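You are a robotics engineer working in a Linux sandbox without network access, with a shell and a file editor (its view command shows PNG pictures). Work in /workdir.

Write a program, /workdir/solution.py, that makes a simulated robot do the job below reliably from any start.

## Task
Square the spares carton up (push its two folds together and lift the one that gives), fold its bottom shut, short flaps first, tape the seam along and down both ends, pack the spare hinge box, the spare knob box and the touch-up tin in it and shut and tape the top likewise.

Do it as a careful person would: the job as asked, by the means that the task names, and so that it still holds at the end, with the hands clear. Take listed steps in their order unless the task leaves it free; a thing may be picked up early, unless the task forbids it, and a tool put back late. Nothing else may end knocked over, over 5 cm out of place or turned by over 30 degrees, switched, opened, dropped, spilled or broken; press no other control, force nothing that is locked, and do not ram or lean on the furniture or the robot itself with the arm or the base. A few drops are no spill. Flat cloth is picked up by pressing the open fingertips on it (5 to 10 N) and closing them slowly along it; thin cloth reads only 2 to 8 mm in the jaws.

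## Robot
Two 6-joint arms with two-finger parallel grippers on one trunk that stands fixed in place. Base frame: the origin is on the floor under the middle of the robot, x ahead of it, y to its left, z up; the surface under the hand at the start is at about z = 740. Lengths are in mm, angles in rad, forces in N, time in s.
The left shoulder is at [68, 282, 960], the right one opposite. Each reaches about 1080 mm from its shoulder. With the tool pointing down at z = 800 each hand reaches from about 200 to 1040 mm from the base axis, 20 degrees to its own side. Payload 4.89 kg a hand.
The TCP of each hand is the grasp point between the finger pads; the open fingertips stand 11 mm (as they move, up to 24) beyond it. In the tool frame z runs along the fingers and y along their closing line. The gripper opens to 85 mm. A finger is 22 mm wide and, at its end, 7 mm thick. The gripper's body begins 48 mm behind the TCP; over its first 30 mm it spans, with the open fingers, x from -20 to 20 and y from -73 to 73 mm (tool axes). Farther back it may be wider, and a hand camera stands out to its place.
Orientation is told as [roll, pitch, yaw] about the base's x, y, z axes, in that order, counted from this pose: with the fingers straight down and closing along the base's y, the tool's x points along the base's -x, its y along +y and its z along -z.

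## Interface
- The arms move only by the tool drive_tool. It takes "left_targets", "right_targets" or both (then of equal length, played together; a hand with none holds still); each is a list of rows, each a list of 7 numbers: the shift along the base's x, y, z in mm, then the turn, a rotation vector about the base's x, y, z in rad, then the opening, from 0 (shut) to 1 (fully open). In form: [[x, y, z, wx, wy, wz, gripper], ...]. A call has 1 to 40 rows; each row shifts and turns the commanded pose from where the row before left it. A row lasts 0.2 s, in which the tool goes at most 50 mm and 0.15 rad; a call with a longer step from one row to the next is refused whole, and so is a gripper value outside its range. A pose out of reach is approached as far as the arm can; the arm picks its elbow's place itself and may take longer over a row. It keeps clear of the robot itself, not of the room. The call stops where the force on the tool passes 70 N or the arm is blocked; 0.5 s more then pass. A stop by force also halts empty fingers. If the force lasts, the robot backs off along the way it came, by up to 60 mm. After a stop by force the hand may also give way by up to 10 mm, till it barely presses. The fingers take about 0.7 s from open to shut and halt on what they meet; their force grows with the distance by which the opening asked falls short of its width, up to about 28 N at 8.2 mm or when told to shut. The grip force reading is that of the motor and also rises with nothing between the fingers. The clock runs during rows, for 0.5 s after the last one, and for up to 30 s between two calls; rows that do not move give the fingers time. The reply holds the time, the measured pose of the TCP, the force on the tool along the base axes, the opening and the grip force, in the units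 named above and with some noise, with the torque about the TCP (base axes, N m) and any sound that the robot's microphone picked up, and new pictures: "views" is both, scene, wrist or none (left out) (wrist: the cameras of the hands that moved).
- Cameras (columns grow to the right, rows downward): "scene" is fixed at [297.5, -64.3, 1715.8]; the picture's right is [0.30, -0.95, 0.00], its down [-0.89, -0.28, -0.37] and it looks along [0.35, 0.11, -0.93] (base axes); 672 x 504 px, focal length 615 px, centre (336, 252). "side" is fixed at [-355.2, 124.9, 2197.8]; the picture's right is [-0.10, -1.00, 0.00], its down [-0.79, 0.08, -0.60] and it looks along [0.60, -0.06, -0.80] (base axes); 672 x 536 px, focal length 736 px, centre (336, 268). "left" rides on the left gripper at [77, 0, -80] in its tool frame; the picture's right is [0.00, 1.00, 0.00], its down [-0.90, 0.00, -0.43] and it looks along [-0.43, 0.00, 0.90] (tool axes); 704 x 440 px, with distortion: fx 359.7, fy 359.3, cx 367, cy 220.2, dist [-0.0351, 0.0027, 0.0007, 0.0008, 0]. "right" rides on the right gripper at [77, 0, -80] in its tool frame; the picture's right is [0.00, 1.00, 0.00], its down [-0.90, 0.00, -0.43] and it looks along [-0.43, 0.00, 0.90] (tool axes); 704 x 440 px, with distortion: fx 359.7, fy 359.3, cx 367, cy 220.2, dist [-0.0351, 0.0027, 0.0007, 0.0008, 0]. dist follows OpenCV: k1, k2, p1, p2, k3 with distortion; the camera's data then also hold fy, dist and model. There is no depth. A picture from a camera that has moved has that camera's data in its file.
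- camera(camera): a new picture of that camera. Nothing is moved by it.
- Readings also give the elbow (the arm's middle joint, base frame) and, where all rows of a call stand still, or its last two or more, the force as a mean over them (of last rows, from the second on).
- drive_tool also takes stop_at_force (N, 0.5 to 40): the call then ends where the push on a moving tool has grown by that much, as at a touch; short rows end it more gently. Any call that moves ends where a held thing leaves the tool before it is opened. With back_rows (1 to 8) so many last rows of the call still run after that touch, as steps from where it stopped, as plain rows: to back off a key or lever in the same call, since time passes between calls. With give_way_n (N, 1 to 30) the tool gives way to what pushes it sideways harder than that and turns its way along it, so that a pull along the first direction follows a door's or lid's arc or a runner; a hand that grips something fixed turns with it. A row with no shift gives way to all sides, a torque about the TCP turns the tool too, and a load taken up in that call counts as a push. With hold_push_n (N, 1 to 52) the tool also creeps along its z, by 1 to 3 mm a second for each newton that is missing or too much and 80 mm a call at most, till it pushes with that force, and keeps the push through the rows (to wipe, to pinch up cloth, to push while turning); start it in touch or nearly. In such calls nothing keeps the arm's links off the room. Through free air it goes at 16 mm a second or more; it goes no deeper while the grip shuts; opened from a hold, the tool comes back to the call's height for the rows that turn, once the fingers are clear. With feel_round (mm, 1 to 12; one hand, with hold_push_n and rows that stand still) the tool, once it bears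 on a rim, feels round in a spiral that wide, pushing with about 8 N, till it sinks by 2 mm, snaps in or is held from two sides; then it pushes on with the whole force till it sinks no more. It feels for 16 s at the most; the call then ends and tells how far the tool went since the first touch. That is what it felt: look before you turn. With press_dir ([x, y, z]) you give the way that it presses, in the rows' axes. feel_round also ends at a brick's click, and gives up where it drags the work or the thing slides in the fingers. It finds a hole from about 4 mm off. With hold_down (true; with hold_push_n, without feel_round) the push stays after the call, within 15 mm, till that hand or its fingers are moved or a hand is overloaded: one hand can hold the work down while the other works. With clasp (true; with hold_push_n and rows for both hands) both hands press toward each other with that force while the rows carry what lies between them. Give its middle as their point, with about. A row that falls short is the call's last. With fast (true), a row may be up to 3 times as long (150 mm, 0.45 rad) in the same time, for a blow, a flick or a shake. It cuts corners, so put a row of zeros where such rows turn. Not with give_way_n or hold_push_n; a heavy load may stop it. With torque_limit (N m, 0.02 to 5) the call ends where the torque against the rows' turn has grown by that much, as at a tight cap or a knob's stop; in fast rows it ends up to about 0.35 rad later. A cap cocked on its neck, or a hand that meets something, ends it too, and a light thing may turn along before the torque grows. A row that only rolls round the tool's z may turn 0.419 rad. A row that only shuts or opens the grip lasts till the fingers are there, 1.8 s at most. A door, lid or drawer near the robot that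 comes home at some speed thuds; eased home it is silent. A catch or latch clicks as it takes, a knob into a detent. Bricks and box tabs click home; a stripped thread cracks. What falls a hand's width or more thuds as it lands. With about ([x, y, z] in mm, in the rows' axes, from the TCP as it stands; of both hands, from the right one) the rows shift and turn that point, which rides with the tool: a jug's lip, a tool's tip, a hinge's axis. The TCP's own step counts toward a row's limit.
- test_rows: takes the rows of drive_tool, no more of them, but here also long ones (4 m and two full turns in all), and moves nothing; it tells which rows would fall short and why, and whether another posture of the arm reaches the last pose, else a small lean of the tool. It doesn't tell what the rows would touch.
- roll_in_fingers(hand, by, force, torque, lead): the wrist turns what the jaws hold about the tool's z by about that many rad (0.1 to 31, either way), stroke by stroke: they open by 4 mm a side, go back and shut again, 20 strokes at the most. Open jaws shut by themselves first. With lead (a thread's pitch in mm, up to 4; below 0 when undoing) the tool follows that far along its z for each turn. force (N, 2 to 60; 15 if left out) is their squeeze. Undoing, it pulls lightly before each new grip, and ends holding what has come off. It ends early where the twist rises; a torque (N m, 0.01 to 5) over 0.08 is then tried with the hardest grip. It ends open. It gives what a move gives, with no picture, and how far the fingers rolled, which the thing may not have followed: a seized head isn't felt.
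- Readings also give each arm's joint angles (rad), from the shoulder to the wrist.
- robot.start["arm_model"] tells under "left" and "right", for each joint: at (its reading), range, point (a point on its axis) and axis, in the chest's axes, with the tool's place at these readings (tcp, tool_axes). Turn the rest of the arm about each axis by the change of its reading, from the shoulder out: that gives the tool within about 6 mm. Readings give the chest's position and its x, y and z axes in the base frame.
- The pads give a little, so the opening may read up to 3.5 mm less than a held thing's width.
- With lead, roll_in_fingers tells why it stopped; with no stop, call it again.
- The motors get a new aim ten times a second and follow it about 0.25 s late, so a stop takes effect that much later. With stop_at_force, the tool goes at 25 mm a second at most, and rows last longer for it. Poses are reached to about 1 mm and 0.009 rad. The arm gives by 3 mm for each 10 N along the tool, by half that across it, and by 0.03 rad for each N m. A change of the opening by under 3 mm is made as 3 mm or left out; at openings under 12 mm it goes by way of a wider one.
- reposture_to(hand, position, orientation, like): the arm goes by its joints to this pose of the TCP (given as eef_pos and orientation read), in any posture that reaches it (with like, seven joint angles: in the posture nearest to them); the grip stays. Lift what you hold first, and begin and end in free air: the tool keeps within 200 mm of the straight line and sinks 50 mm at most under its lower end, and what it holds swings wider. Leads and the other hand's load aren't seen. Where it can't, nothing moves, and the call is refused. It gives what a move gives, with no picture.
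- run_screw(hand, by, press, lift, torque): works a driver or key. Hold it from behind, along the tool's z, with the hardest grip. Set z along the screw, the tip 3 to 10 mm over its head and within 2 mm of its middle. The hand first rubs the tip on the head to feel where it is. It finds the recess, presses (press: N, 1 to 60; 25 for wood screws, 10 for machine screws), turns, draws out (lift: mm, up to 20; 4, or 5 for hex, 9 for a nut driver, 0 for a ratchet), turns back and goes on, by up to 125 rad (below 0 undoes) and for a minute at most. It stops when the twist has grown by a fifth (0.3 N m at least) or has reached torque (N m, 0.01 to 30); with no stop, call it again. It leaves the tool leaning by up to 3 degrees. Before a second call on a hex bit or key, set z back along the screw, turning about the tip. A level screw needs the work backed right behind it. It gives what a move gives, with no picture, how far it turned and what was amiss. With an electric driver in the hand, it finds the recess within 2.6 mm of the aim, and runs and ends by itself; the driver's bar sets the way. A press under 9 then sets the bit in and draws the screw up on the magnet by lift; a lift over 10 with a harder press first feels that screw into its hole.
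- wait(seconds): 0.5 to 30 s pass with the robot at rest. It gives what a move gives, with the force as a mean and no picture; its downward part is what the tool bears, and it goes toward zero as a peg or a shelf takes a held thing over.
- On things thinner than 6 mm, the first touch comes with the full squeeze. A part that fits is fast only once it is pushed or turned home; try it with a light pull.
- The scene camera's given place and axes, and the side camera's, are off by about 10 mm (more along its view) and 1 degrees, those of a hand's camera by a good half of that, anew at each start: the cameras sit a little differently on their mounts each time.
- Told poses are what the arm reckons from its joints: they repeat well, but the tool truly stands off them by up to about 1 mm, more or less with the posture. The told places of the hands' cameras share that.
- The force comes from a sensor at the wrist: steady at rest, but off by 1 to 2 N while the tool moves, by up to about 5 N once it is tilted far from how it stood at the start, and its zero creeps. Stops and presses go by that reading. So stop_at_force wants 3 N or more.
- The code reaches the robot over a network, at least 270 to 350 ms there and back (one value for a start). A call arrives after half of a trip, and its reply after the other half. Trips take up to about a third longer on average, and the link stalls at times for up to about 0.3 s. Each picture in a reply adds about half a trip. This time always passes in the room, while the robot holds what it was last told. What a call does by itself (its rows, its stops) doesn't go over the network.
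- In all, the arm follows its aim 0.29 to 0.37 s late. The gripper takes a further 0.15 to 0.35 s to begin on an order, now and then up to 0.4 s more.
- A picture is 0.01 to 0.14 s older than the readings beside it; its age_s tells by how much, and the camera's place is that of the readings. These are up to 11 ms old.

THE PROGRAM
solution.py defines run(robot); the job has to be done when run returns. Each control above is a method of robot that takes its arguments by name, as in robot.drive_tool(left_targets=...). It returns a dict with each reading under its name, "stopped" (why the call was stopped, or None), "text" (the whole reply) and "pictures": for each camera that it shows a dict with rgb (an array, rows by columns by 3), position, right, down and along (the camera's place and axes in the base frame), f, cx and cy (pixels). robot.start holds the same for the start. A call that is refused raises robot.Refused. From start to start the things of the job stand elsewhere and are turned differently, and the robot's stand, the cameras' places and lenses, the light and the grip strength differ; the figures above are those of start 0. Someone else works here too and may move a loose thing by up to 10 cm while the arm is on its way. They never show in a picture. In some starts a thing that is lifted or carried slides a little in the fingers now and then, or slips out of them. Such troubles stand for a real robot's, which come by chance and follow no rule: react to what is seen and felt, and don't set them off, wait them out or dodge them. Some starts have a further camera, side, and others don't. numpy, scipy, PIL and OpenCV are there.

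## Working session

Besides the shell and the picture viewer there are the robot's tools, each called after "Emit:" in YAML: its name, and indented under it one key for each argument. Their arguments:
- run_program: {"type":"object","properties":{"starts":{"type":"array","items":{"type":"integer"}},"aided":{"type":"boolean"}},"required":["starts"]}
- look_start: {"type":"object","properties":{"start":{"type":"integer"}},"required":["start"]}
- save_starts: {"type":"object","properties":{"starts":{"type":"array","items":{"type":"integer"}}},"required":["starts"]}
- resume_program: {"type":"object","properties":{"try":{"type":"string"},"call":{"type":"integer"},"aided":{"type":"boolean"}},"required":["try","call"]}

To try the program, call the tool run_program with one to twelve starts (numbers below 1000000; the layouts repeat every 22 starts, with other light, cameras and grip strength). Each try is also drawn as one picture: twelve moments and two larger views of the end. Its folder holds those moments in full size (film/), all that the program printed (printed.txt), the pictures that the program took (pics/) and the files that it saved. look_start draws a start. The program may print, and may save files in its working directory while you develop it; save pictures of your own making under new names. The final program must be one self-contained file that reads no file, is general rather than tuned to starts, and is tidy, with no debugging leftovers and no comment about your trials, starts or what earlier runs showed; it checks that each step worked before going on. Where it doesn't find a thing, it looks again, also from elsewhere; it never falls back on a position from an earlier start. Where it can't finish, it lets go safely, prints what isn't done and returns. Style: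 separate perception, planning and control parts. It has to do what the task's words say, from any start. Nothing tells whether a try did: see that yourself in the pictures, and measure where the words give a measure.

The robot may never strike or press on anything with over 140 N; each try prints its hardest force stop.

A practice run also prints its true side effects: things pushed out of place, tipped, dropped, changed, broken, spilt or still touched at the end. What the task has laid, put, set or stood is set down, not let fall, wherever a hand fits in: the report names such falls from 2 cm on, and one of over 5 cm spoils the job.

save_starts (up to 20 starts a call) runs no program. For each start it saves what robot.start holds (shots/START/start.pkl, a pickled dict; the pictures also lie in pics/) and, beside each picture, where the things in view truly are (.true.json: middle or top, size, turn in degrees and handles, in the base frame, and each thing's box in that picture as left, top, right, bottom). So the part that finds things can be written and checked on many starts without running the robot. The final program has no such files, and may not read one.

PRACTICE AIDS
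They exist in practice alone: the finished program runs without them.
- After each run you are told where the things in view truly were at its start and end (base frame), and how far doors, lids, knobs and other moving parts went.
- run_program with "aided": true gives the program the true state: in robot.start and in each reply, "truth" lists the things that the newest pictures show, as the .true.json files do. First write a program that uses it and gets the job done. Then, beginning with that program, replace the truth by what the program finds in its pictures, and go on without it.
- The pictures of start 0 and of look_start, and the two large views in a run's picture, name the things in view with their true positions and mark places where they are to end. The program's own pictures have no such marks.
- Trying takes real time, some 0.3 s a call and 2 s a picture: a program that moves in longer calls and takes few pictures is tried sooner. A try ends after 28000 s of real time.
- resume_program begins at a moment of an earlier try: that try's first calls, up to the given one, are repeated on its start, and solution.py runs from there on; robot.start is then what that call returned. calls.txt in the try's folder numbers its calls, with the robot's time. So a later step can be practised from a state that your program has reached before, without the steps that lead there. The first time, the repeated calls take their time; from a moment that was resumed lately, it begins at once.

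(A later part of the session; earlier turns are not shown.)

Emit:
run_program:
  starts: [102,103,104,106,108,110,111,112]
  aided: true

```text
start 102: the program ran to its end; ended at 866 s after 273 calls; force stops 0; side effects: none; picture: runs/047_start102/film.png
truly, at the start (base frame, mm): spares carton middle [691.0, -179.0, 742.0], turned -33.0 degrees; spare hinge box middle [509.0, 17.0, 760.0], turned -177.0 degrees; spares carton inside top [667.0, -217.0, 828.0], turned -33.0 degrees; spare knob box middle [567.0, 205.0, 760.0], turned 119.0 degrees; touch-up tin middle [642.0, 76.0, 761.0], turned 158.0 degrees; spares carton front bottom flap middle [640.0, -258.0, 742.0], turned to 0.0 degrees (shut 90.0, open 0.0); spares carton left bottom flap middle [612.0, -235.0, 749.0], turned to 0.0 degrees (shut 90.0, open 0.0); spares carton back bottom flap middle [782.0, -350.0, 752.0], turned to 0.0 degrees (shut 90.0, open 0.0); spares carton left wall middle [661.0, -160.0, 749.0], turned to 2.0 degrees (shut 90.0, open 0.0); spares carton right bottom flap middle [814.0, -366.0, 745.0], turned to -0.0 degrees (shut 90.0, open 0.0); spares carton back wall middle [833.0, -272.0, 752.0], turned to 178.0 degrees (shut 90.0, open 0.0); spares carton right wall middle [863.0, -291.0, 745.0], turned to 2.0 degrees (shut 90.0, open 0.0); spares carton left top flap middle [710.0, -85.0, 749.0], turned to 0.0 degrees (shut 90.0, open 0.0); spares carton front top flap middle [742.0, -100.0, 742.0], turned to 0.0 degrees (shut 90.0, open 0.0); spares carton back top flap middle [884.0, -193.0, 752.0], turned to 0.0 degrees (shut 90.0, open 0.0); spares carton right top flap middle [912.0, -215.0, 745.0], turned to -0.0 degrees (shut 90.0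, open 0.0)
truly, at the end (base frame, mm): spares carton middle [543.0, -108.0, 876.0], turned -36.0 degrees; spare hinge box middle [745.0, 331.0, 760.0], turned 135.0 degrees; spares carton inside top [593.0, -38.0, 921.0], turned -36.0 degrees; spare knob box middle [871.0, 460.0, 760.0], turned 135.0 degrees; touch-up tin middle [806.0, 396.0, 761.0], turned 158.0 degrees; red tape gun middle [842.0, -329.0, 789.0], turned 98.0 degrees; spares carton right wall middle [695.0, -111.0, 876.0], turned to 87.7 degrees (shut 90.0, open 0.0); spares carton right bottom flap middle [661.0, -84.0, 924.0], turned to 89.2 degrees (shut 90.0, open 0.0)
truly, parts that move: spares carton front bottom flap turns from 90 (shut) to 0 (open) degrees: 0 at the start, 0 to 90.3 on the way, 53.4 at the end; spares carton left bottom flap turns from 90 (shut) to 0 (open) degrees: 0 at the start, 0 to 164.6 on the way, 89.5 at the end; spares carton back bottom flap turns from 90 (shut) to 0 (open) degrees: 0 at the start, 0 to 90.3 on the way, 53.4 at the end; spares carton left wall turns from 90 (shut) to 0 (open) degrees: 2 at the start, 2 to 127.7 on the way, 87.7 at the end; spares carton right bottom flap turns from 90 (shut) to 0 (open) degrees: -0 at the start, -0 to 163.7 on the way, 89.2 at the end; spares carton back wall turns from 90 (shut) to 0 (open) degrees: 178 at the start, 52.3 to 178 on the way, 92.3 at the end; spares carton right wall turns from 90 (shut) to 0 (open) degrees: 2 at the start, 2 to 127.7 on the way, 87.7 at the end; spares carton left top flap turns from 90 (shut) to 0 (open) degrees: 0 at the start, 0 to 0 on the way, -0 at the end
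Trouble in the step 'clear the working space': a held thing left the fingers. #58
Trouble in the step 'tape its bottom': a held thing left the fingers. #177
Trouble in the step 'tape its bottom': a fallen thing is not between the fingers. #196
Trouble in the step 'tape its bottom': a fallen thing is not between the fingers. #221
Trouble in the step 'tape its bottom': a fallen thing is not between the fingers. #238
Trouble in the step 'tape its bottom': a fallen thing is not between the fingers. #255
Trouble in the step 'tape its bottom': a fallen thing is not between the fingers. #272
GAVE UP at 7 tape its bottom
calls 273 real 1007

start 103: the program ran to its end; ended at 551 s after 145 calls; force stops 0; side effects: none; picture: runs/047_start103/film.png
truly, at the start (base frame, mm): spares carton middle [780.0, -153.0, 742.0], turned -60.0 degrees; spare hinge box middle [750.0, 135.0, 760.0], turned 69.0 degrees; spares carton inside top [742.0, -176.0, 828.0], turned -60.0 degrees; spare knob box middle [529.0, 77.0, 760.0], turned 148.0 degrees; touch-up tin middle [592.0, -27.0, 761.0], turned -39.0 degrees; spares carton left bottom flap middle [685.0, -168.0, 749.0], turned to 0.0 degrees (shut 90.0, open 0.0); spares carton front bottom flap middle [699.0, -201.0, 742.0], turned to 0.0 degrees (shut 90.0, open 0.0); spares carton left wall middle [763.0, -123.0, 749.0], turned to 2.0 degrees (shut 90.0, open 0.0); spares carton back bottom flap middle [784.0, -347.0, 752.0], turned to 0.0 degrees (shut 90.0, open 0.0); spares carton right bottom flap middle [805.0, -376.0, 745.0], turned to -0.0 degrees (shut 90.0, open 0.0)
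truly, at the end (base frame, mm): spare hinge box middle [750.0, 135.0, 760.0], turned 69.0 degrees; spares carton inside top [742.0, -176.0, 828.0], turned -60.0 degrees; spare knob box middle [907.0, 423.0, 760.0], turned 135.0 degrees; touch-up tin middle [811.0, 332.0, 761.0], turned -92.0 degrees; red tape gun middle [1082.0, -433.0, 769.0], turned 55.0 degrees; spares carton right top flap middle [961.0, -286.0, 745.0], turned to -0.0 degrees (shut 90.0, open 0.0); spares carton right wall middle [883.0, -331.0, 745.0], turned to 2.0 degrees (shut 90.0, open 0.0); spares carton back top flap middle [947.0, -253.0, 752.0], turned to 0.0 degrees (shut 90.0, open 0.0); spares carton back wall middle [866.0, -300.0, 752.0], turned to 178.0 degrees (shut 90.0, open 0.0); spares carton right bottom flap middle [805.0, -376.0, 745.0], turned to -0.0 degrees (shut 90.0, open 0.0); spares carton back bottom flap middle [784.0, -347.0, 752.0], turned to 0.0 degrees (shut 90.0, open 0.0)
truly, parts that move: spares carton left bottom flap turns from 90 (shut) to 0 (open) degrees: 0 at the start, 0 to 0 on the way, 0 at the end; spares carton front bottom flap turns from 90 (shut) to 0 (open) degrees: 0 at the start, 0 to 0 on the way, 0 at the end; spares carton left wall turns from 90 (shut) to 0 (open) degrees: 2 at the start, 2 to 2 on the way, 2 at the end; spares carton back bottom flap turns from 90 (shut) to 0 (open) degrees: 0 at the start, 0 to 0 on the way, 0 at the end; spares carton right bottom flap turns from 90 (shut) to 0 (open) degrees: -0 at the start, -0 to -0 on the way, -0 at the end; spares carton left top flap turns from 90 (shut) to 0 (open) degrees: 0 at the start, 0 to 0 on the way, 0 at the end; spares carton front top flap turns from 90 (shut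) to 0 (open) degrees: 0 at the start, 0 to 0 on the way, 0 at the end; spares carton back wall turns from 90 (shut) to 0 (open) degrees: 178 at the start, 178 to 178 on the way, 178 at the end
Trouble in the step 'clear the working space': a held thing left the fingers. #44
Trouble in the step 'clear the working space': the spare hinge box was not found lying flat and free. #82
Trouble in the step 'clear the working space': the spare hinge box was not found lying flat and free. #100
Trouble in the step 'clear the working space': the spare hinge box was not found lying flat and free. #118
Trouble in the step 'clear the working space': the spare hinge box lies where the hand cannot take it. #127
Trouble in the step 'clear the working space': the spare hinge box was not found lying flat and free. #145
GAVE UP at 3 clear the working space
calls 145 real 728

start 104: the program ran to its end; ended at 769 s after 309 calls; force stops 0; side effects: none; picture: runs/047_start104/film.png
truly, at the start (base frame, mm): spares carton middle [721.0, -267.0, 742.0], turned -45.0 degrees; spare hinge box middle [527.0, -114.0, 760.0], turned 103.0 degrees; spares carton inside top [690.0, -299.0, 828.0], turned -45.0 degrees; spare knob box middle [607.0, -5.0, 760.0], turned 142.0 degrees; touch-up tin middle [728.0, 52.0, 761.0], turned 46.0 degrees; spares carton left bottom flap middle [633.0, -306.0, 749.0], turned to 0.0 degrees (shut 90.0, open 0.0); spares carton front bottom flap middle [656.0, -334.0, 742.0], turned to 0.0 degrees (shut 90.0, open 0.0); spares carton back bottom flap middle [776.0, -453.0, 752.0], turned to 0.0 degrees (shut 90.0, open 0.0); spares carton left wall middle [696.0, -242.0, 749.0], turned to 2.0 degrees (shut 90.0, open 0.0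); spares carton right bottom flap middle [804.0, -475.0, 745.0], turned to -0.0 degrees (shut 90.0, open 0.0)
truly, at the end (base frame, mm): spares carton middle [576.0, -109.0, 876.0], turned -35.0 degrees; spare hinge box middle [896.0, 342.0, 760.0], turned 135.0 degrees; spares carton inside top [626.0, -38.0, 921.0], turned -35.0 degrees; spare knob box middle [959.0, 404.0, 760.0], turned 135.0 degrees; touch-up tin middle [810.0, 258.0, 761.0], turned -1.0 degrees; spares carton left bottom flap middle [537.0, 23.0, 966.0], turned to -1.1 degrees (shut 90.0, open 0.0); spares carton right bottom flap middle [736.0, -117.0, 966.0], turned to 1.1 degrees (shut 90.0, open 0.0); spares carton left wall middle [538.0, 23.0, 876.0], turned to 79.9 degrees (shut 90.0, open 0.0); spares carton right wall middle [737.0, -117.0, 876.0], turned to 79.9 degrees (shut 90.0, open 0.0); spares carton front bottom flap middle [576.0, -109.0, 970.0], turned to 0.5 degrees (shut 90.0, open 0.0); spares carton back bottom flap middle [698.0, 14.0, 970.0], turned to 0.3 degrees (shut 90.0, open 0.0); spares carton back wall middle [698.0, 14.0, 876.0], turned to 100.1 degrees (shut 90.0, open 0.0); spares carton left top flap middle [538.0, 23.0, 787.0], turned to -0.0 degrees (shut 90.0, open 0.0); spares carton right top flap middle [737.0, -117.0, 787.0], turned to 0.0 degrees (shut 90.0, open 0.0); spares carton front top flap middle [576.0, -109.0, 783.0], turned to -0.1 degrees (shut 90.0, open 0.0); spares carton back top flap middle [698.0, 14.0, 783.0], turned to 0.9 degrees (shut 90.0, open 0.0)
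truly, parts that move: spares carton left bottom flap turns from 90 (shut) to 0 (open) degrees: 0 at the start, -1.1 to 0 on the way, -1.1 at the end; spares carton front bottom flap turns from 90 (shut) to 0 (open) degrees: 0 at the start, 0 to 0.5 on the way, 0.5 at the end; spares carton back bottom flap turns from 90 (shut) to 0 (open) degrees: 0 at the start, 0 to 0.3 on the way, 0.3 at the end; spares carton left wall turns from 90 (shut) to 0 (open) degrees: 2 at the start, 2 to 106.9 on the way, 79.9 at the end; spares carton right bottom flap turns from 90 (shut) to 0 (open) degrees: -0 at the start, -0 to 1.4 on the way, 1.1 at the end; right bar cabinet top drawer slides from 0 (shut) to 460 (open) mm: 0 at the start, 0 to 0 on the way, 0 at the end; spares carton left top flap turns from 90 (shut) to 0 (open) degrees: 0 at the start, 0 to 0 on the way, -0 at the end; spares carton front top flap turns from 90 (shut) to 0 (open) degrees: 0 at the start, -1 to 1.4 on the way, -0.1 at the end
Trouble in the step 'clear the working space': a held thing left the fingers. #45
Trouble in the step 'square the carton up': stopped in row 36 (left hand): the arm was blocked (forearm on something outside); the commanded pose is now the measured one. #103
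Trouble in the step 'fold its bottom shut': a hand met something on its way in. #138
Trouble in the step 'fold its bottom shut': the carton does not stay at its place. #180
Trouble in the step 'fold its bottom shut': the carton does not stay at its place. #223
Trouble in the step 'fold its bottom shut': the carton does not stay at its place. #264
Trouble in the step 'fold its bottom shut': the carton does not stay at its place. #307
GAVE UP at 6 fold its bottom shut
calls 309 real 1003

start 106: the program ran to its end; ended at 1964 s after 677 calls; force stops 0; side effects: none; picture: runs/047_start106/film.png
truly, at the start (base frame, mm): spares carton middle [679.0, -196.0, 742.0], turned -38.0 degrees; spare hinge box middle [687.0, 110.0, 760.0], turned -47.0 degrees; spares carton inside top [652.0, -231.0, 828.0], turned -38.0 degrees; spare knob box middle [541.0, 41.0, 760.0], turned -96.0 degrees; touch-up tin middle [466.0, -71.0, 761.0], turned 45.0 degrees; spares carton left bottom flap middle [596.0, -245.0, 749.0], turned to 0.0 degrees (shut 90.0, open 0.0); spares carton front bottom flap middle [621.0, -270.0, 742.0], turned to 0.0 degrees (shut 90.0, open 0.0); spares carton left wall middle [651.0, -174.0, 749.0], turned to 2.0 degrees (shut 90.0, open 0.0); spares carton back bottom flap middle [755.0, -374.0, 752.0], turned to 0.0 degrees (shut 90.0, open 0.0); spares carton right bottom flap middle [785.0, -393.0, 745.0], turned to -0.0 degrees (shut 90.0, open 0.0); spares carton left top flap middle [707.0, -103.0, 749.0], turned to 0.0 degrees (shut 90.0, open 0.0); spares carton back wall middle [813.0, -300.0, 752.0], turned to 178.0 degrees (shut 90.0, open 0.0); spares carton front top flap middle [737.0, -122.0, 742.0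], turned to 0.0 degrees (shut 90.0, open 0.0); spares carton right wall middle [841.0, -322.0, 745.0], turned to 2.0 degrees (shut 90.0, open 0.0)
truly, at the end (base frame, mm): spares carton middle [672.0, 81.0, 793.0], turned -37.0 degrees; spare hinge box middle [603.0, -14.0, 764.0], turned -128.0 degrees; spares carton inside top [620.0, 12.0, 748.0], turned -37.0 degrees; spare knob box middle [722.0, 238.0, 760.0], turned -9.0 degrees; touch-up tin middle [883.0, 401.0, 761.0], turned 30.0 degrees; spares carton front top flap middle [672.0, 81.0, 886.0], turned to 0.2 degrees (shut 90.0, open 0.0); spares carton left top flap middle [524.0, 83.0, 882.0], turned to -0.0 degrees (shut 90.0, open 0.0); spares carton right top flap middle [720.0, -63.0, 882.0], turned to 0.0 degrees (shut 90.0, open 0.0); spares carton left wall middle [524.0, 83.0, 792.0], turned to 88.0 degrees (shut 90.0, open 0.0); spares carton back top flap middle [573.0, -60.0, 886.0], turned to 0.8 degrees (shut 90.0, open 0.0); spares carton front bottom flap middle [646.0, 47.0, 742.0], turned to 90.0 degrees (shut 90.0, open 0.0); spares carton left bottom flap middle [560.0, 59.0, 746.0], turned to 89.7 degrees (shut 90.0, open 0.0); spares carton right wall middle [720.0, -63.0, 792.0], turned to 88.0 degrees (shut 90.0, open 0.0); spares carton back wall middle [572.0, -61.0, 792.0], turned to 92.0 degrees (shut 90.0, open 0.0); spares carton right bottom flap middle [684.0, -38.0, 745.0], turned to 89.7 degrees (shut 90.0, open 0.0); spares carton back bottom flap middle [598.0, -26.0, 742.0], turned to 90.0 degrees (shut 90.0, open 0.0)
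truly, parts that move: spares carton left bottom flap turns from 90 (shut) to 0 (open) degrees: 0 at the start, 0 to 163.8 on the way, 89.7 at the end; spares carton front bottom flap turns from 90 (shut) to 0 (open) degrees: 0 at the start, 0 to 90.3 on the way, 90 at the end; spares carton left wall turns from 90 (shut) to 0 (open) degrees: 2 at the start, 2 to 127.1 on the way, 88 at the end; spares carton back bottom flap turns from 90 (shut) to 0 (open) degrees: 0 at the start, 0 to 90.3 on the way, 90 at the end; spares carton right bottom flap turns from 90 (shut) to 0 (open) degrees: -0 at the start, -0 to 164.1 on the way, 89.7 at the end; spares carton left top flap turns from 90 (shut) to 0 (open) degrees: 0 at the start, 0 to 0 on the way, -0 at the end; spares carton back wall turns from 90 (shut) to 0 (open) degrees: 178 at the start, 52.9 to 178 on the way, 92 at the end; spares carton front top flap turns from 90 (shut) to 0 (open) degrees: 0 at the start, -2 to 1 on the way, 0.2 at the end
Trouble in the step 'clear the working space': a held thing left the fingers. #59
Trouble in the step 'clear the working space': a held thing left the fingers. #85
Trouble in the step 'tape its bottom': the tape gun has slid in the fingers. #209
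Trouble in letting go: the tape gun has to be taken anew. #221
Trouble in the step 'tape its bottom': the tape gun has to be taken anew. #344
Trouble in the step 'tape its bottom': the tape gun has to be taken anew. #373
Trouble in the step 'pack the spare hinge box': a held thing left the fingers. #467
Trouble in the step 'pack the spare knob box': a held thing left the fingers. #581
Trouble in the step 'pack the spare knob box': stopped in row 9 (left hand): the arm was blocked (forearm on something outside); the commanded pose is now the measured one. #621
Trouble in the step 'pack the spare knob box': stopped in row 9 (left hand): the arm was blocked (forearm on something outside); the commanded pose is now the measured one. #635
Trouble in the step 'pack the spare knob box': stopped in row 9 (left hand): the arm was blocked (forearm on something outside); the commanded pose is now the measured one. #648
Trouble in the step 'pack the spare knob box': stopped in row 9 (left hand): the arm was blocked (forearm on something outside); the commanded pose is now the measured one. #662
Trouble in the step 'pack the spare knob box': stopped in row 9 (left hand): the arm was blocked (forearm on something outside); the commanded pose is now the measured one. #676
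GAVE UP at 11 pack the spare knob box
calls 677 real 2097

start 108: the program ran to its end; ended at 2638 s after 843 calls; force stops 0; side effects: none; picture: runs/047_start108/film.png
truly, at the start (base frame, mm): spares carton middle [713.0, -145.0, 742.0], turned -59.0 degrees; spare hinge box middle [428.0, -64.0, 760.0], turned -6.0 degrees; spares carton inside top [675.0, -168.0, 828.0], turned -59.0 degrees; spare knob box middle [487.0, 101.0, 760.0], turned 45.0 degrees; touch-up tin middle [627.0, 162.0, 761.0], turned 69.0 degrees; spares carton back bottom flap middle [720.0, -339.0, 752.0], turned to 0.0 degrees (shut 90.0, open 0.0); spares carton right bottom flap middle [741.0, -367.0, 745.0], turned to -0.0 degrees (shut 90.0, open 0.0); spares carton back wall middle [800.0, -290.0, 752.0], turned to 178.0 degrees (shut 90.0, open 0.0); spares carton right wall middle [818.0, -321.0, 745.0], turned to 2.0 degrees (shut 90.0, open 0.0); spares carton front bottom flap middle [632.0, -193.0, 742.0], turned to 0.0 degrees (shut 90.0, open 0.0); spares carton left bottom flap middle [618.0, -161.0, 749.0], turned to 0.0 degrees (shut 90.0, open 0.0); spares carton back top flap middle [881.0, -242.0, 752.0], turned to 0.0 degrees (shut 90.0, open 0.0); spares carton right top flap middle [895.0, -274.0, 745.0], turned to -0.0 degrees (shut 90.0, open 0.0); spares carton left wall middle [695.0, -115.0, 749.0], turned to 2.0 degrees (shut 90.0, open 0.0); spares carton front top flap middle [793.0, -96.0, 742.0], turned to 0.0 degrees (shut 90.0, open 0.0); spares carton left top flap middle [772.0, -68.0, 749.0], turned to 0.0 degrees (shut 90.0, open 0.0)
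truly, at the end (base frame, mm): spares carton middle [558.0, 52.0, 793.0], turned -51.0 degrees; spare hinge box middle [470.0, -32.0, 764.0], turned 39.0 degrees; spares carton inside top [491.0, -3.0, 748.0], turned -51.0 degrees; spare knob box middle [441.0, 28.0, 767.0], turned -147.0 degrees; touch-up tin middle [825.0, 415.0, 761.0], turned 55.0 degrees
truly, parts that move: spares carton back bottom flap turns from 90 (shut) to 0 (open) degrees: 0 at the start, 0 to 90.3 on the way, 90 at the end; spares carton right bottom flap turns from 90 (shut) to 0 (open) degrees: -0 at the start, -0 to 165 on the way, 89.7 at the end; spares carton back wall turns from 90 (shut) to 0 (open) degrees: 178 at the start, 51.2 to 178 on the way, 91.6 at the end; spares carton right wall turns from 90 (shut) to 0 (open) degrees: 2 at the start, 2 to 128.8 on the way, 88.4 at the end; spares carton front bottom flap turns from 90 (shut) to 0 (open) degrees: 0 at the start, 0 to 90.3 on the way, 90 at the end; spares carton left bottom flap turns from 90 (shut) to 0 (open) degrees: 0 at the start, 0 to 161.4 on the way, 89.7 at the end; spares carton back top flap turns from 90 (shut) to 0 (open) degrees: 0 at the start, -0.1 to 1.7 on the way, 0.5 at the end; spares carton right top flap turns from 90 (shut) to 0 (open) degrees: -0 at the start, -0 to -0 on the way, 0 at the end
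Trouble in the step 'clear the working space': a held thing left the fingers. #43
Trouble in the step 'tape its bottom': the tape gun has slid in the fingers. #160
Trouble in letting go: the tape gun has to be taken anew. #172
Trouble in the step 'tape its bottom': the right hand fell short. #277
Trouble in the step 'pack the spare hinge box': a held thing left the fingers. #354
Trouble in the step 'pack the spare hinge box': the spare hinge box is not between the fingers. #472
Trouble in the step 'pack the spare knob box': a held thing left the fingers. #543
Trouble in the step 'pack the spare knob box': the spare knob box was not found. #633
Trouble in the step 'pack the spare knob box': the spare knob box was not found. #687
Trouble in the step 'pack the spare knob box': the spare knob box was not found. #739
Trouble in the step 'pack the spare knob box': the spare knob box was not found. #790
Trouble in the step 'pack the spare knob box': the spare knob box was not found. #843
GAVE UP at 11 pack the spare knob box
calls 843 real 2603

start 110: the program ran to its end; ended at 3171 s after 1152 calls; force stops 0; side effects: none; picture: runs/047_start110/film.png
truly, at the start (base frame, mm): spares carton middle [661.0, -25.0, 742.0], turned -45.0 degrees; spare hinge box middle [373.0, 82.0, 760.0], turned -129.0 degrees; spares carton inside top [630.0, -56.0, 828.0], turned -45.0 degrees; spare knob box middle [511.0, 282.0, 760.0], turned -81.0 degrees; touch-up tin middle [511.0, 137.0, 761.0], turned 68.0 degrees; spares carton left bottom flap middle [573.0, -64.0, 749.0], turned to 0.0 degrees (shut 90.0, open 0.0); spares carton front bottom flap middle [595.0, -91.0, 742.0], turned to 0.0 degrees (shut 90.0, open 0.0); spares carton left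 wall middle [636.0, 0.0, 749.0], turned to 2.0 degrees (shut 90.0, open 0.0); spares carton back bottom flap middle [715.0, -211.0, 752.0], turned to 0.0 degrees (shut 90.0, open 0.0); spares carton back wall middle [781.0, -145.0, 752.0], turned to 178.0 degrees (shut 90.0, open 0.0); spares carton left top flap middle [700.0, 64.0, 749.0], turned to 0.0 degrees (shut 90.0, open 0.0); spares carton front top flap middle [727.0, 42.0, 742.0], turned to 0.0 degrees (shut 90.0, open 0.0); carton leaflet middle [925.0, 119.0, 873.0], turned -45.0 degrees; spares carton back top flap middle [848.0, -79.0, 752.0], turned to 0.0 degrees (shut 90.0, open 0.0)
truly, at the end (base frame, mm): spares carton middle [540.0, -111.0, 876.0], turned -35.0 degrees; spare hinge box middle [673.0, 403.0, 760.0], turned -45.0 degrees; spares carton inside top [590.0, -40.0, 921.0], turned -35.0 degrees; spare knob box middle [799.0, 530.0, 760.0], turned -45.0 degrees; touch-up tin middle [735.0, 468.0, 761.0], turned 56.0 degrees; spares carton left bottom flap middle [528.0, 2.0, 924.0], turned to 89.2 degrees (shut 90.0, open 0.0); spares carton front bottom flap middle [560.0, -82.0, 953.0], turned to 53.4 degrees (shut 90.0, open 0.0); spares carton back bottom flap middle [626.0, -1.0, 953.0], turned to 53.4 degrees (shut 90.0, open 0.0); spares carton left wall middle [493.0, 29.0, 876.0], turned to 87.7 degrees (shut 90.0, open 0.0); spares carton right bottom flap middle [658.0, -86.0, 924.0], turned to 89.2 degrees (shut 90.0, open 0.0); spares carton back wall middle [646.0, 27.0, 876.0], turned to 92.3 degrees (shut 90.0, open 0.0); spares carton right wall middle [692.0, -112.0, 876.0], turned to 87.7 degrees (shut 90.0, open 0.0); spares carton left top flap middle [493.0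, 29.0, 787.0], turned to -0.5 degrees (shut 90.0, open 0.0); spares carton front top flap middle [540.0, -110.0, 783.0], turned to 1.3 degrees (shut 90.0, open 0.0); spares carton back top flap middle [645.0, 27.0, 783.0], turned to 0.9 degrees (shut 90.0, open 0.0); red tape gun middle [877.0, -323.0, 769.0], turned 55.0 degrees
truly, parts that move: spares carton left bottom flap turns from 90 (shut) to 0 (open) degrees: 0 at the start, 0 to 163.5 on the way, 89.2 at the end; spares carton front bottom flap turns from 90 (shut) to 0 (open) degrees: 0 at the start, 0 to 90.3 on the way, 53.4 at the end; spares carton left wall turns from 90 (shut) to 0 (open) degrees: 2 at the start, 2 to 128.2 on the way, 87.7 at the end; spares carton back bottom flap turns from 90 (shut) to 0 (open) degrees: 0 at the start, 0 to 90.3 on the way, 53.4 at the end; spares carton back wall turns from 90 (shut) to 0 (open) degrees: 178 at the start, 51.8 to 178 on the way, 92.3 at the end; spares carton left top flap turns from 90 (shut) to 0 (open) degrees: 0 at the start, -0.5 to 0 on the way, -0.5 at the end; spares carton front top flap turns from 90 (shut) to 0 (open) degrees: 0 at the start, -0.1 to 1.4 on the way, 1.3 at the end; spares carton back top flap turns from 90 (shut) to 0 (open) degrees: 0 at the start, 0 to 1.3 on the way, 0.9 at the end
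rking space': a held thing left the fingers. #54
Trouble in the step 'tape its bottom': a held thing left the fingers. #181
Trouble in the step 'tape its bottom': the tape gun has slid in the fingers. #241
Trouble in letting go: the tape gun has to be taken anew. #269
Trouble in the step 'tape its bottom': the tape gun has slid in the fingers. #315
Trouble in letting go: the tape gun has to be taken anew. #343
Trouble in the step 'tape its bottom': the tape gun has slid in the fingers. #372
Trouble in letting go: the tape gun has to be taken anew. #381
Trouble in the step 'tape its bottom': the tape gun has slid in the fingers. #426
Trouble in letting go: the tape gun has to be taken anew. #454
Trouble in the step 'tape its bottom': the tape gun has slid in the fingers. #484
Trouble in letting go: the tape gun has to be taken anew. #493
Trouble in the step 'tape its bottom': the tape gun has slid in the fingers. #536
Trouble in letting go: the tape gun has to be taken anew. #545
Trouble in the step 'tape its bottom': the tape gun has slid in the fingers. #577
Trouble in letting go: the tape gun has to be taken anew. #608
Trouble in the step 'tape its bottom': the tape gun has slid in the fingers. #651
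Trouble in letting go: the tape gun has to be taken anew. #660
Trouble in the step 'tape its bottom': the tape gun has slid in the fingers. #693
Trouble in letting go: the tape gun has to be taken anew. #724
Trouble in the step 'tape its bottom': the tape gun has slid in the fingers. #771
Trouble in letting go: the tape gun has to be taken anew. #802
Trouble in the step 'tape its bottom': the tape gun has slid in the fingers. #832
Trouble in letting go: the tape gun has to be taken anew. #841
Trouble in the step 'tape its bottom': the tape gun has slid in the fingers. #887
Trouble in letting go: the tape gun has to be taken anew. #918
Trouble in the step 'tape its bottom': the tape gun has slid in the fingers. #948
Trouble in letting go: the tape gun has to be taken anew. #957
Trouble in the step 'tape its bottom': the tape gun has slid in the fingers. #1001
Trouble in letting go: the tape gun has to be taken anew. #1010
Trouble in the step 'tape its bottom': the tape gun has slid in the fingers. #1042
Trouble in letting go: the tape gun has to be taken anew. #1073
Trouble in the step 'tape its bottom': the tape gun has slid in the fingers. #1120
Trouble in letting go: the tape gun has to be taken anew. #1151
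GAVE UP at 7 tape its bottom
calls 1152 real 3289

start 111: the program ran to its end; ended at 2722 s after 943 calls; force stops 0; side effects: none; picture: runs/047_start111/film.png
truly, at the start (base frame, mm): spares carton middle [646.0, -179.0, 742.0], turned -53.0 degrees; spare hinge box middle [403.0, -35.0, 760.0], turned 111.0 degrees; spares carton inside top [610.0, -206.0, 828.0], turned -53.0 degrees; spare knob box middle [539.0, 54.0, 760.0], turned -95.0 degrees; touch-up tin middle [512.0, 180.0, 761.0], turned -64.0 degrees; spares carton back bottom flap middle [671.0, -371.0, 752.0], turned to 0.0 degrees (shut 90.0, open 0.0); spares carton back wall middle [747.0, -316.0, 752.0], turned to 178.0 degrees (shut 90.0, open 0.0); spares carton front bottom flap middle [570.0, -235.0, 742.0], turned to 0.0 degrees (shut 90.0, open 0.0); spares carton back top flap middle [822.0, -260.0, 752.0], turned to 0.0 degrees (shut 90.0, open 0.0); spares carton left bottom flap middle [552.0, -204.0, 749.0], turned to 0.0 degrees (shut 90.0, open 0.0); spares carton left top flap middle [697.0, -97.0, 749.0], turned to 0.0 degrees (shut 90.0, open 0.0); spares carton left wall middle [625.0, -151.0, 749.0], turned to 2.0 degrees (shut 90.0, open 0.0); spares carton front top flap middle [721.0, -123.0, 742.0], turned to 0.0 degrees (shut 90.0, open 0.0); carton leaflet middle [881.0, -20.0, 873.0], turned -51.0 degrees; red tape gun middle [940.0, -433.0, 769.0], turned 55.0 degrees
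truly, at the end (base frame, mm): spares carton middle [480.0, -190.0, 876.0], turned -47.0 degrees; spare hinge box middle [638.0, 298.0, 760.0], turned 135.0 degrees; spares carton inside top [544.0, -131.0, 921.0], turned -47.0 degrees; spare knob box middle [700.0, 361.0, 760.0], turned -45.0 degrees; touch-up tin middle [765.0, 426.0, 761.0], turned -108.0 degrees; spares carton left bottom flap middle [491.0, -76.0, 924.0], turned to 89.0 degrees (shut 90.0, open 0.0); spares carton front bottom flap middle [506.0, -166.0, 953.0], turned to 53.4 degrees (shut 90.0, open 0.0); spares carton back bottom flap middle [586.0, -99.0, 953.0], turned to 53.4 degrees (shut 90.0, open 0.0); red tape gun middle [940.0, -432.0, 769.0], turned 55.0 degrees; spares carton left wall middle [463.0, -44.0, 876.0], turned to 88.1 degrees (shut 90.0, open 0.0); spares carton right bottom flap middle [600.0, -190.0, 924.0], turned to 89.0 degrees (shut 90.0, open 0.0); spares carton back wall middle [611.0, -76.0, 876.0], turned to 91.9 degrees (shut 90.0, open 0.0); earplugs middle [1064.0, -725.0, 755.0], turned -40.0 degrees; spares carton right wall middle [629.0, -222.0, 876.0], turned to 88.1 degrees (shut 90.0, open 0.0); spares carton left top flap middle [463.0, -43.0, 787.0], turned to -0.5 degrees (shut 90.0, open 0.0); spares carton front top flap middle [481.0, -190.0, 783.0], turned to 1.0 degrees (shut 90.0, open 0.0)
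truly, parts that move: spares carton back bottom flap turns from 90 (shut) to 0 (open) degrees: 0 at the start, 0 to 90.3 on the way, 53.4 at the end; spares carton back wall turns from 90 (shut) to 0 (open) degrees: 178 at the start, 52.2 to 178 on the way, 91.9 at the end; spares carton front bottom flap turns from 90 (shut) to 0 (open) degrees: 0 at the start, 0 to 90.3 on the way, 53.4 at the end; spares carton back top flap turns from 90 (shut) to 0 (open) degrees: 0 at the start, 0 to 1.8 on the way, 1.1 at the end; spares carton left bottom flap turns from 90 (shut) to 0 (open) degrees: 0 at the start, 0 to 163.8 on the way, 89 at the end; spares carton left top flap turns from 90 (shut) to 0 (open) degrees: 0 at the start, -0.5 to 0 on the way, -0.5 at the end; spares carton left wall turns from 90 (shut) to 0 (open) degrees: 2 at the start, 2 to 127.8 on the way, 88.1 at the end; spares carton front top flap turns from 90 (shut) to 0 (open) degrees: 0 at the start, 0 to 1.2 on the way, 1 at the end
Trouble in the step 'clear the working space': a held thing left the fingers. #57
Trouble in the step 'clear the working space': a held thing left the fingers. #80
Trouble in the step 'clear the working space': a held thing left the fingers. #95
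Trouble in the step 'tape its bottom': the tape gun has slid in the fingers. #198
Trouble in letting go: the tape gun has to be taken anew. #207
Trouble in the step 'tape its bottom': the tape gun has slid in the fingers. #237
Trouble in letting go: the tape gun has to be taken anew. #246
Trouble in the step 'tape its bottom': a held thing left the fingers. #290
Trouble in the step 'tape its bottom': the tape gun has slid in the fingers. #325
Trouble in letting go: the tape gun has to be taken anew. #353
Trouble in the step 'tape its bottom': the tape gun has slid in the fingers. #396
Trouble in letting go: the tape gun has to be taken anew. #405
Trouble in the step 'tape its bottom': the tape gun has slid in the fingers. #434
Trouble in letting go: the tape gun has to be taken anew. #443
Trouble in the step 'tape its bottom': the tape gun has slid in the fingers. #487
Trouble in letting go: the tape gun has to be taken anew. #496
Trouble in the step 'tape its bottom': the tape gun has slid in the fingers. #526
Trouble in the step 'tape its bottom': the tape gun has slid in the fingers. #565
Trouble in letting go: the tape gun has to be taken anew. #574
Trouble in the step 'tape its bottom': the tape gun has slid in the fingers. #604
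Trouble in letting go: the tape gun has to be taken anew. #613
Trouble in the step 'tape its bottom': the tape gun has slid in the fingers. #655
Trouble in the step 'tape its bottom': the tape gun has slid in the fingers. #681
Trouble in letting go: the tape gun has to be taken anew. #690
Trouble in the step 'tape its bottom': the tape gun has slid in the fingers. #732
Trouble in letting go: the tape gun has to be taken anew. #741
Trouble in the step 'tape its bottom': the tape gun has slid in the fingers. #770
Trouble in letting go: the tape gun has to be taken anew. #779
Trouble in the step 'tape its bottom': a held thing left the fingers. #823
Trouble in the step 'tape its bottom': the tape gun has slid in the fingers. #861
Trouble in letting go: the tape gun has to be taken anew. #891
Trouble in the step 'tape its bottom': the tape gun has slid in the fingers. #934
GAVE UP at 7 tape its bottom
calls 943 real 2850

start 112: the program ran to its end; ended at 3669 s after 1254 calls; force stops 0; side effects: none; picture: runs/047_start112/film.png
truly, at the start (base frame, mm): spares carton middle [687.0, -130.0, 742.0], turned -31.0 degrees; spare hinge box middle [523.0, -9.0, 760.0], turned -38.0 degrees; spares carton inside top [664.0, -168.0, 828.0], turned -31.0 degrees; spare knob box middle [616.0, 71.0, 760.0], turned 77.0 degrees; touch-up tin middle [519.0, 134.0, 761.0], turned -81.0 degrees; spares carton left bottom flap middle [611.0, -189.0, 749.0], turned to 0.0 degrees (shut 90.0, open 0.0); spares carton front bottom flap middle [639.0, -210.0, 742.0], turned to 0.0 degrees (shut 90.0, open 0.0); spares carton left wall middle [657.0, -112.0, 749.0], turned to 2.0 degrees (shut 90.0, open 0.0); spares carton left top flap middle [704.0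, -35.0, 749.0], turned to 0.0 degrees (shut 90.0, open 0.0); spares carton front top flap middle [736.0, -50.0, 742.0], turned to 0.0 degrees (shut 90.0, open 0.0); spares carton back bottom flap middle [784.0, -299.0, 752.0], turned to 0.0 degrees (shut 90.0, open 0.0); carton leaflet middle [946.0, 19.0, 873.0], turned -41.0 degrees; spares carton back wall middle [832.0, -218.0, 752.0], turned to 178.0 degrees (shut 90.0, open 0.0); spares carton back top flap middle [881.0, -138.0, 752.0], turned to 0.0 degrees (shut 90.0, open 0.0)
truly, at the end (base frame, mm): spares carton middle [526.0, -163.0, 876.0], turned -47.0 degrees; spare hinge box middle [708.0, 296.0, 760.0], turned -45.0 degrees; spares carton inside top [589.0, -104.0, 921.0], turned -47.0 degrees; spare knob box middle [773.0, 359.0, 760.0], turned 135.0 degrees; touch-up tin middle [834.0, 425.0, 761.0], turned -142.0 degrees; spares carton front bottom flap middle [551.0, -139.0, 953.0], turned to 53.4 degrees (shut 90.0, open 0.0); spares carton left bottom flap middle [537.0, -50.0, 924.0], turned to 89.5 degrees (shut 90.0, open 0.0); spares carton back bottom flap middle [632.0, -73.0, 953.0], turned to 53.4 degrees (shut 90.0, open 0.0); spares carton left wall middle [508.0, -17.0, 876.0], turned to 87.7 degrees (shut 90.0, open 0.0); spares carton right bottom flap middle [647.0, -162.0, 924.0], turned to 89.2 degrees (shut 90.0, open 0.0); spares carton back wall middle [657.0, -49.0, 876.0], turned to 92.3 degrees (shut 90.0, open 0.0); spares carton right wall middle [675.0, -195.0, 876.0], turned to 87.7 degrees (shut 90.0, open 0.0); spares carton left top flap middle [508.0, -17.0, 787.0], turned to -0.6 degrees (shut 90.0, open 0.0); spares carton front top flap middle [526.0,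 -163.0, 783.0], turned to 0.4 degrees (shut 90.0, open 0.0); spares carton back top flap middle [657.0, -50.0, 783.0], turned to 1.3 degrees (shut 90.0, open 0.0); red tape gun middle [914.0, -431.0, 769.0], turned 55.0 degrees
truly, parts that move: spares carton left bottom flap turns from 90 (shut) to 0 (open) degrees: 0 at the start, 0 to 164.6 on the way, 89.5 at the end; spares carton front bottom flap turns from 90 (shut) to 0 (open) degrees: 0 at the start, 0 to 90.3 on the way, 53.4 at the end; spares carton left wall turns from 90 (shut) to 0 (open) degrees: 2 at the start, 2 to 128.6 on the way, 87.7 at the end; spares carton left top flap turns from 90 (shut) to 0 (open) degrees: 0 at the start, -0.6 to 0 on the way, -0.6 at the end; spares carton front top flap turns from 90 (shut) to 0 (open) degrees: 0 at the start, 0 to 1.4 on the way, 0.4 at the end; spares carton back bottom flap turns from 90 (shut) to 0 (open) degrees: 0 at the start, 0 to 90.3 on the way, 53.4 at the end; spares carton back wall turns from 90 (shut) to 0 (open) degrees: 178 at the start, 51.4 to 178 on the way, 92.3 at the end; spares carton back top flap turns from 90 (shut) to 0 (open) degrees: 0 at the start, 0 to 1.5 on the way, 1.3 at the end
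ing space': a held thing left the fingers. #43
Trouble in the step 'tape its bottom': a held thing left the fingers. #193
Trouble in the step 'tape its bottom': the tape gun has slid in the fingers. #254
Trouble in letting go: the tape gun has to be taken anew. #282
Trouble in the step 'tape its bottom': the tape gun has slid in the fingers. #325
Trouble in letting go: the tape gun has to be taken anew. #337
Trouble in the step 'tape its bottom': the tape gun has slid in the fingers. #366
Trouble in letting go: the tape gun has to be taken anew. #378
Trouble in the step 'tape its bottom': the tape gun has slid in the fingers. #425
Trouble in letting go: the tape gun has to be taken anew. #453
Trouble in the step 'tape its bottom': the tape gun has slid in the fingers. #487
Trouble in letting go: the tape gun has to be taken anew. #515
Trouble in the step 'tape its bottom': the tape gun has slid in the fingers. #562
Trouble in letting go: the tape gun has to be taken anew. #590
Trouble in the step 'tape its bottom': the tape gun has slid in the fingers. #624
Trouble in letting go: the tape gun has to be taken anew. #652
Trouble in the step 'tape its bottom': the tape gun has slid in the fingers. #699
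Trouble in letting go: the tape gun has to be taken anew. #727
Trouble in the step 'tape its bottom': the tape gun has slid in the fingers. #760
Trouble in letting go: the tape gun has to be taken anew. #788
Trouble in the step 'tape its bottom': the tape gun has slid in the fingers. #832
Trouble in letting go: the tape gun has to be taken anew. #844
Trouble in the step 'tape its bottom': the tape gun has slid in the fingers. #877
Trouble in letting go: the tape gun has to be taken anew. #905
Trouble in the step 'tape its bottom': the tape gun has slid in the fingers. #952
Trouble in letting go: the tape gun has to be taken anew. #980
Trouble in the step 'tape its bottom': the tape gun has slid in the fingers. #1013
Trouble in letting go: the tape gun has to be taken anew. #1041
Trouble in the step 'tape its bottom': the tape gun has slid in the fingers. #1088
Trouble in letting go: the tape gun has to be taken anew. #1116
Trouble in the step 'tape its bottom': the tape gun has slid in the fingers. #1149
Trouble in letting go: the tape gun has to be taken anew. #1177
Trouble in the step 'tape its bottom': the tape gun has slid in the fingers. #1225
Trouble in letting go: the tape gun has to be taken anew. #1253
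GAVE UP at 7 tape its bottom
calls 1254 real 3744
```

```bash
cd /workdir
for s in 102 106 108 110 111 112; do echo $s; grep -h "in hand" runs/047_start$s/out.txt | head -9 | cut -c12-120; done
```

```text
102
 #175 [ 8.  -4.  -2.5] [-0.1  0.6 -0.6] -0 [-0.24, 0.27, 0.14] 22.9
106
 #209 [11.5 -4.  -7.5] [ 0.7  0.6 -0.9] -0 [-0.22, 0.19, 0.16] 23.2
 #212 [11.5 -4.  -7.5] [ 0.5  0.6 -1.6] -0 [-0.26, 0.19, 0.13] 23.2
 #250 [ 6.  -2.  -3.5] [-1.5  0.4 -0.6] -0 [-0.29, 0.24, 0.14] 22.8
 #253 [ 4.5 -4.  -6. ] [-1.9  0.6 -0.7] -0 [-0.24, -0.14, -0.04] 22.8
 #320 [12.5 -4.  -8. ] [-1.3 -0.1 -0.1] 1 [0.22, 0.21, 0.21] 22.8
 #367 [12.  -4.  -7.5] [-0.3  0.6 -0.2] -0 [-0.1, 0.2, 0.24] 23.2
 #395 [ 8.  -4.  -2.5] [-0.6  1.1  0.1] -1 [-0.14, 0.09, 0.12] 23.2
108
 #160 [10.5 -4.  -9. ] [ 0.2  0.7 -1. ] -0 [-0.32, 0.2, 0.05] 23.1
 #163 [10.5 -4.  -8.5] [ 0.   0.8 -0.7] -0 [-0.28, 0.19, 0.07] 23.1
 #202 [ 5.  -4.  -2.5] [-0.8  0.7 -0.3] -0 [-0.22, 0.27, 0.17] 23.1
 #206 [ 6.5 -4.  -7. ] [-1.3 -0.2 -0.6] -0 [-0.01, 0.03, 0.1] 23.1
 #280 [ 8. -4. -7.] [-0.8 -0.8  1.6] 0 [0.37, 0.36, 0.22] 22.4
110
 #179 [ 7.  -4.  -3.5] [ 1.1  0.2 -0.2] -0 [-0.41, 0.37, 0.17] 23.2
 #238 [ 6.  -4.  -1.5] [ 0.4  0.1 -0.6] -0 [-0.45, 0.36, 0.14] 23.2
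 #241 [12. -4. -8.] [ 1.2  0.3 -0.6] 0 [-0.09, -0.01, 0.07] 23.2
 #245 [ 17.5  -4.  -10.5] [ 0.2  0.2 -0.8] 0 [0.08, 0.56, -0.05] 23.2
 #312 [ 6.5 -4.  -3.5] [-0.8  1.   0.4] -0 [-0.34, 0.34, 0.2] 23.2
 #315 [12.5 -4.  -8. ] [-0.3  0.6 -0.1] 0 [-0.03, -0.04, 0.11] 23.2
 #319 [ 22.  -4. -10.] [-0.2  0.4 -0.3] -0 [0.14, 0.43, 0.01] 23.2
 #372 [ 18.   -4.  -11.5] [1.  0.2 1. ] -0 [-0.3, 0.24, 0.11] 23.5
 #375 [ 18.  -4. -11.] [ 1.1 -0.3  0.9] -0 [-0.31, 0.27, 0.14] 23.5
111
 #198 [ 10.   -4.  -10.5] [-2.7  0.3  0.1] -0 [-0.04, -0.02, 0.04] 23.2
 #201 [ 10.   -4.  -10.5] [-2.   1.   0.4] -0 [-0.06, -0.01, 0.04] 23.2
 #237 [10.  -4.  -9.5] [-0.8  0.6 -0.1] 1 [0.01, 0.01, 0.1] 23.2
 #240 [ 10.5  -4.  -10. ] [-0.8  0.8 -0. ] 1 [-0.01, -0.02, 0.07] 23.2
 #288 [ 7.5 -4.  -6. ] [-1.7  0.5 -0.4] -0 [-0.01, 0.03, 0.12] 22.8
 #321 [ 5.5 -4.  -4. ] [-1.7  1.4  0.2] -0 [-0.11, -0.28, -0.21] 23.2
 #325 [ 10.  -4. -11.] [-1.2 -0.2 -1. ] -0 [0.16, -0.24, -0.13] 23.2
 #329 [ 15.5  -4.  -12. ] [-1.1  0.9 -1. ] 0 [0.49, 0.24, 0.49] 23.2
 #396 [ 13.5  -4.  -10. ] [-2.2  0.6 -0.6] -0 [-0.1, 0.1, 0.11] 23.2
112
 #191 [ 5. -4. -2.] [ 0.5 -0.3  0.4] -0 [-0.54, 0.26, 0.06] 23.1
 #250 [ 4.5 -4.  -2. ] [1.9 0.4 0.3] -0 [-0.64, 0.24, -0.02] 22.8
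 #254 [10.5 -4.  -9. ] [ 0.9  0.5 -0.2] -0 [-0.3, 0.01, 0.05] 22.8
 #258 [ 9. -4. -9.] [ 0.4  1.1 -0.5] -0 [-0.04, 0.47, -0.36] 22.8
 #325 [10. -4. -9.] [ 1.4 -0.1 -0.3] -0 [-0.52, 0.13, -0.04] 22.8
 #328 [10. -4. -9.] [ 1.2 -0.  -1.1] -0 [-0.56, 0.17, -0.04] 22.8
 #366 [10. -4. -8.] [ 1.6  0.  -0.2] -0 [-0.55, 0.18, -0.02] 22.8
 #369 [10. -4. -8.] [ 2.1 -0.4  0.3] -0 [-0.61, 0.21, -0.05] 22.8
 #421 [ 6.  -4.  -2.5] [ 0.1  0.1 -0.4] -0 [-0.59, 0.21, -0.03] 22.8
```

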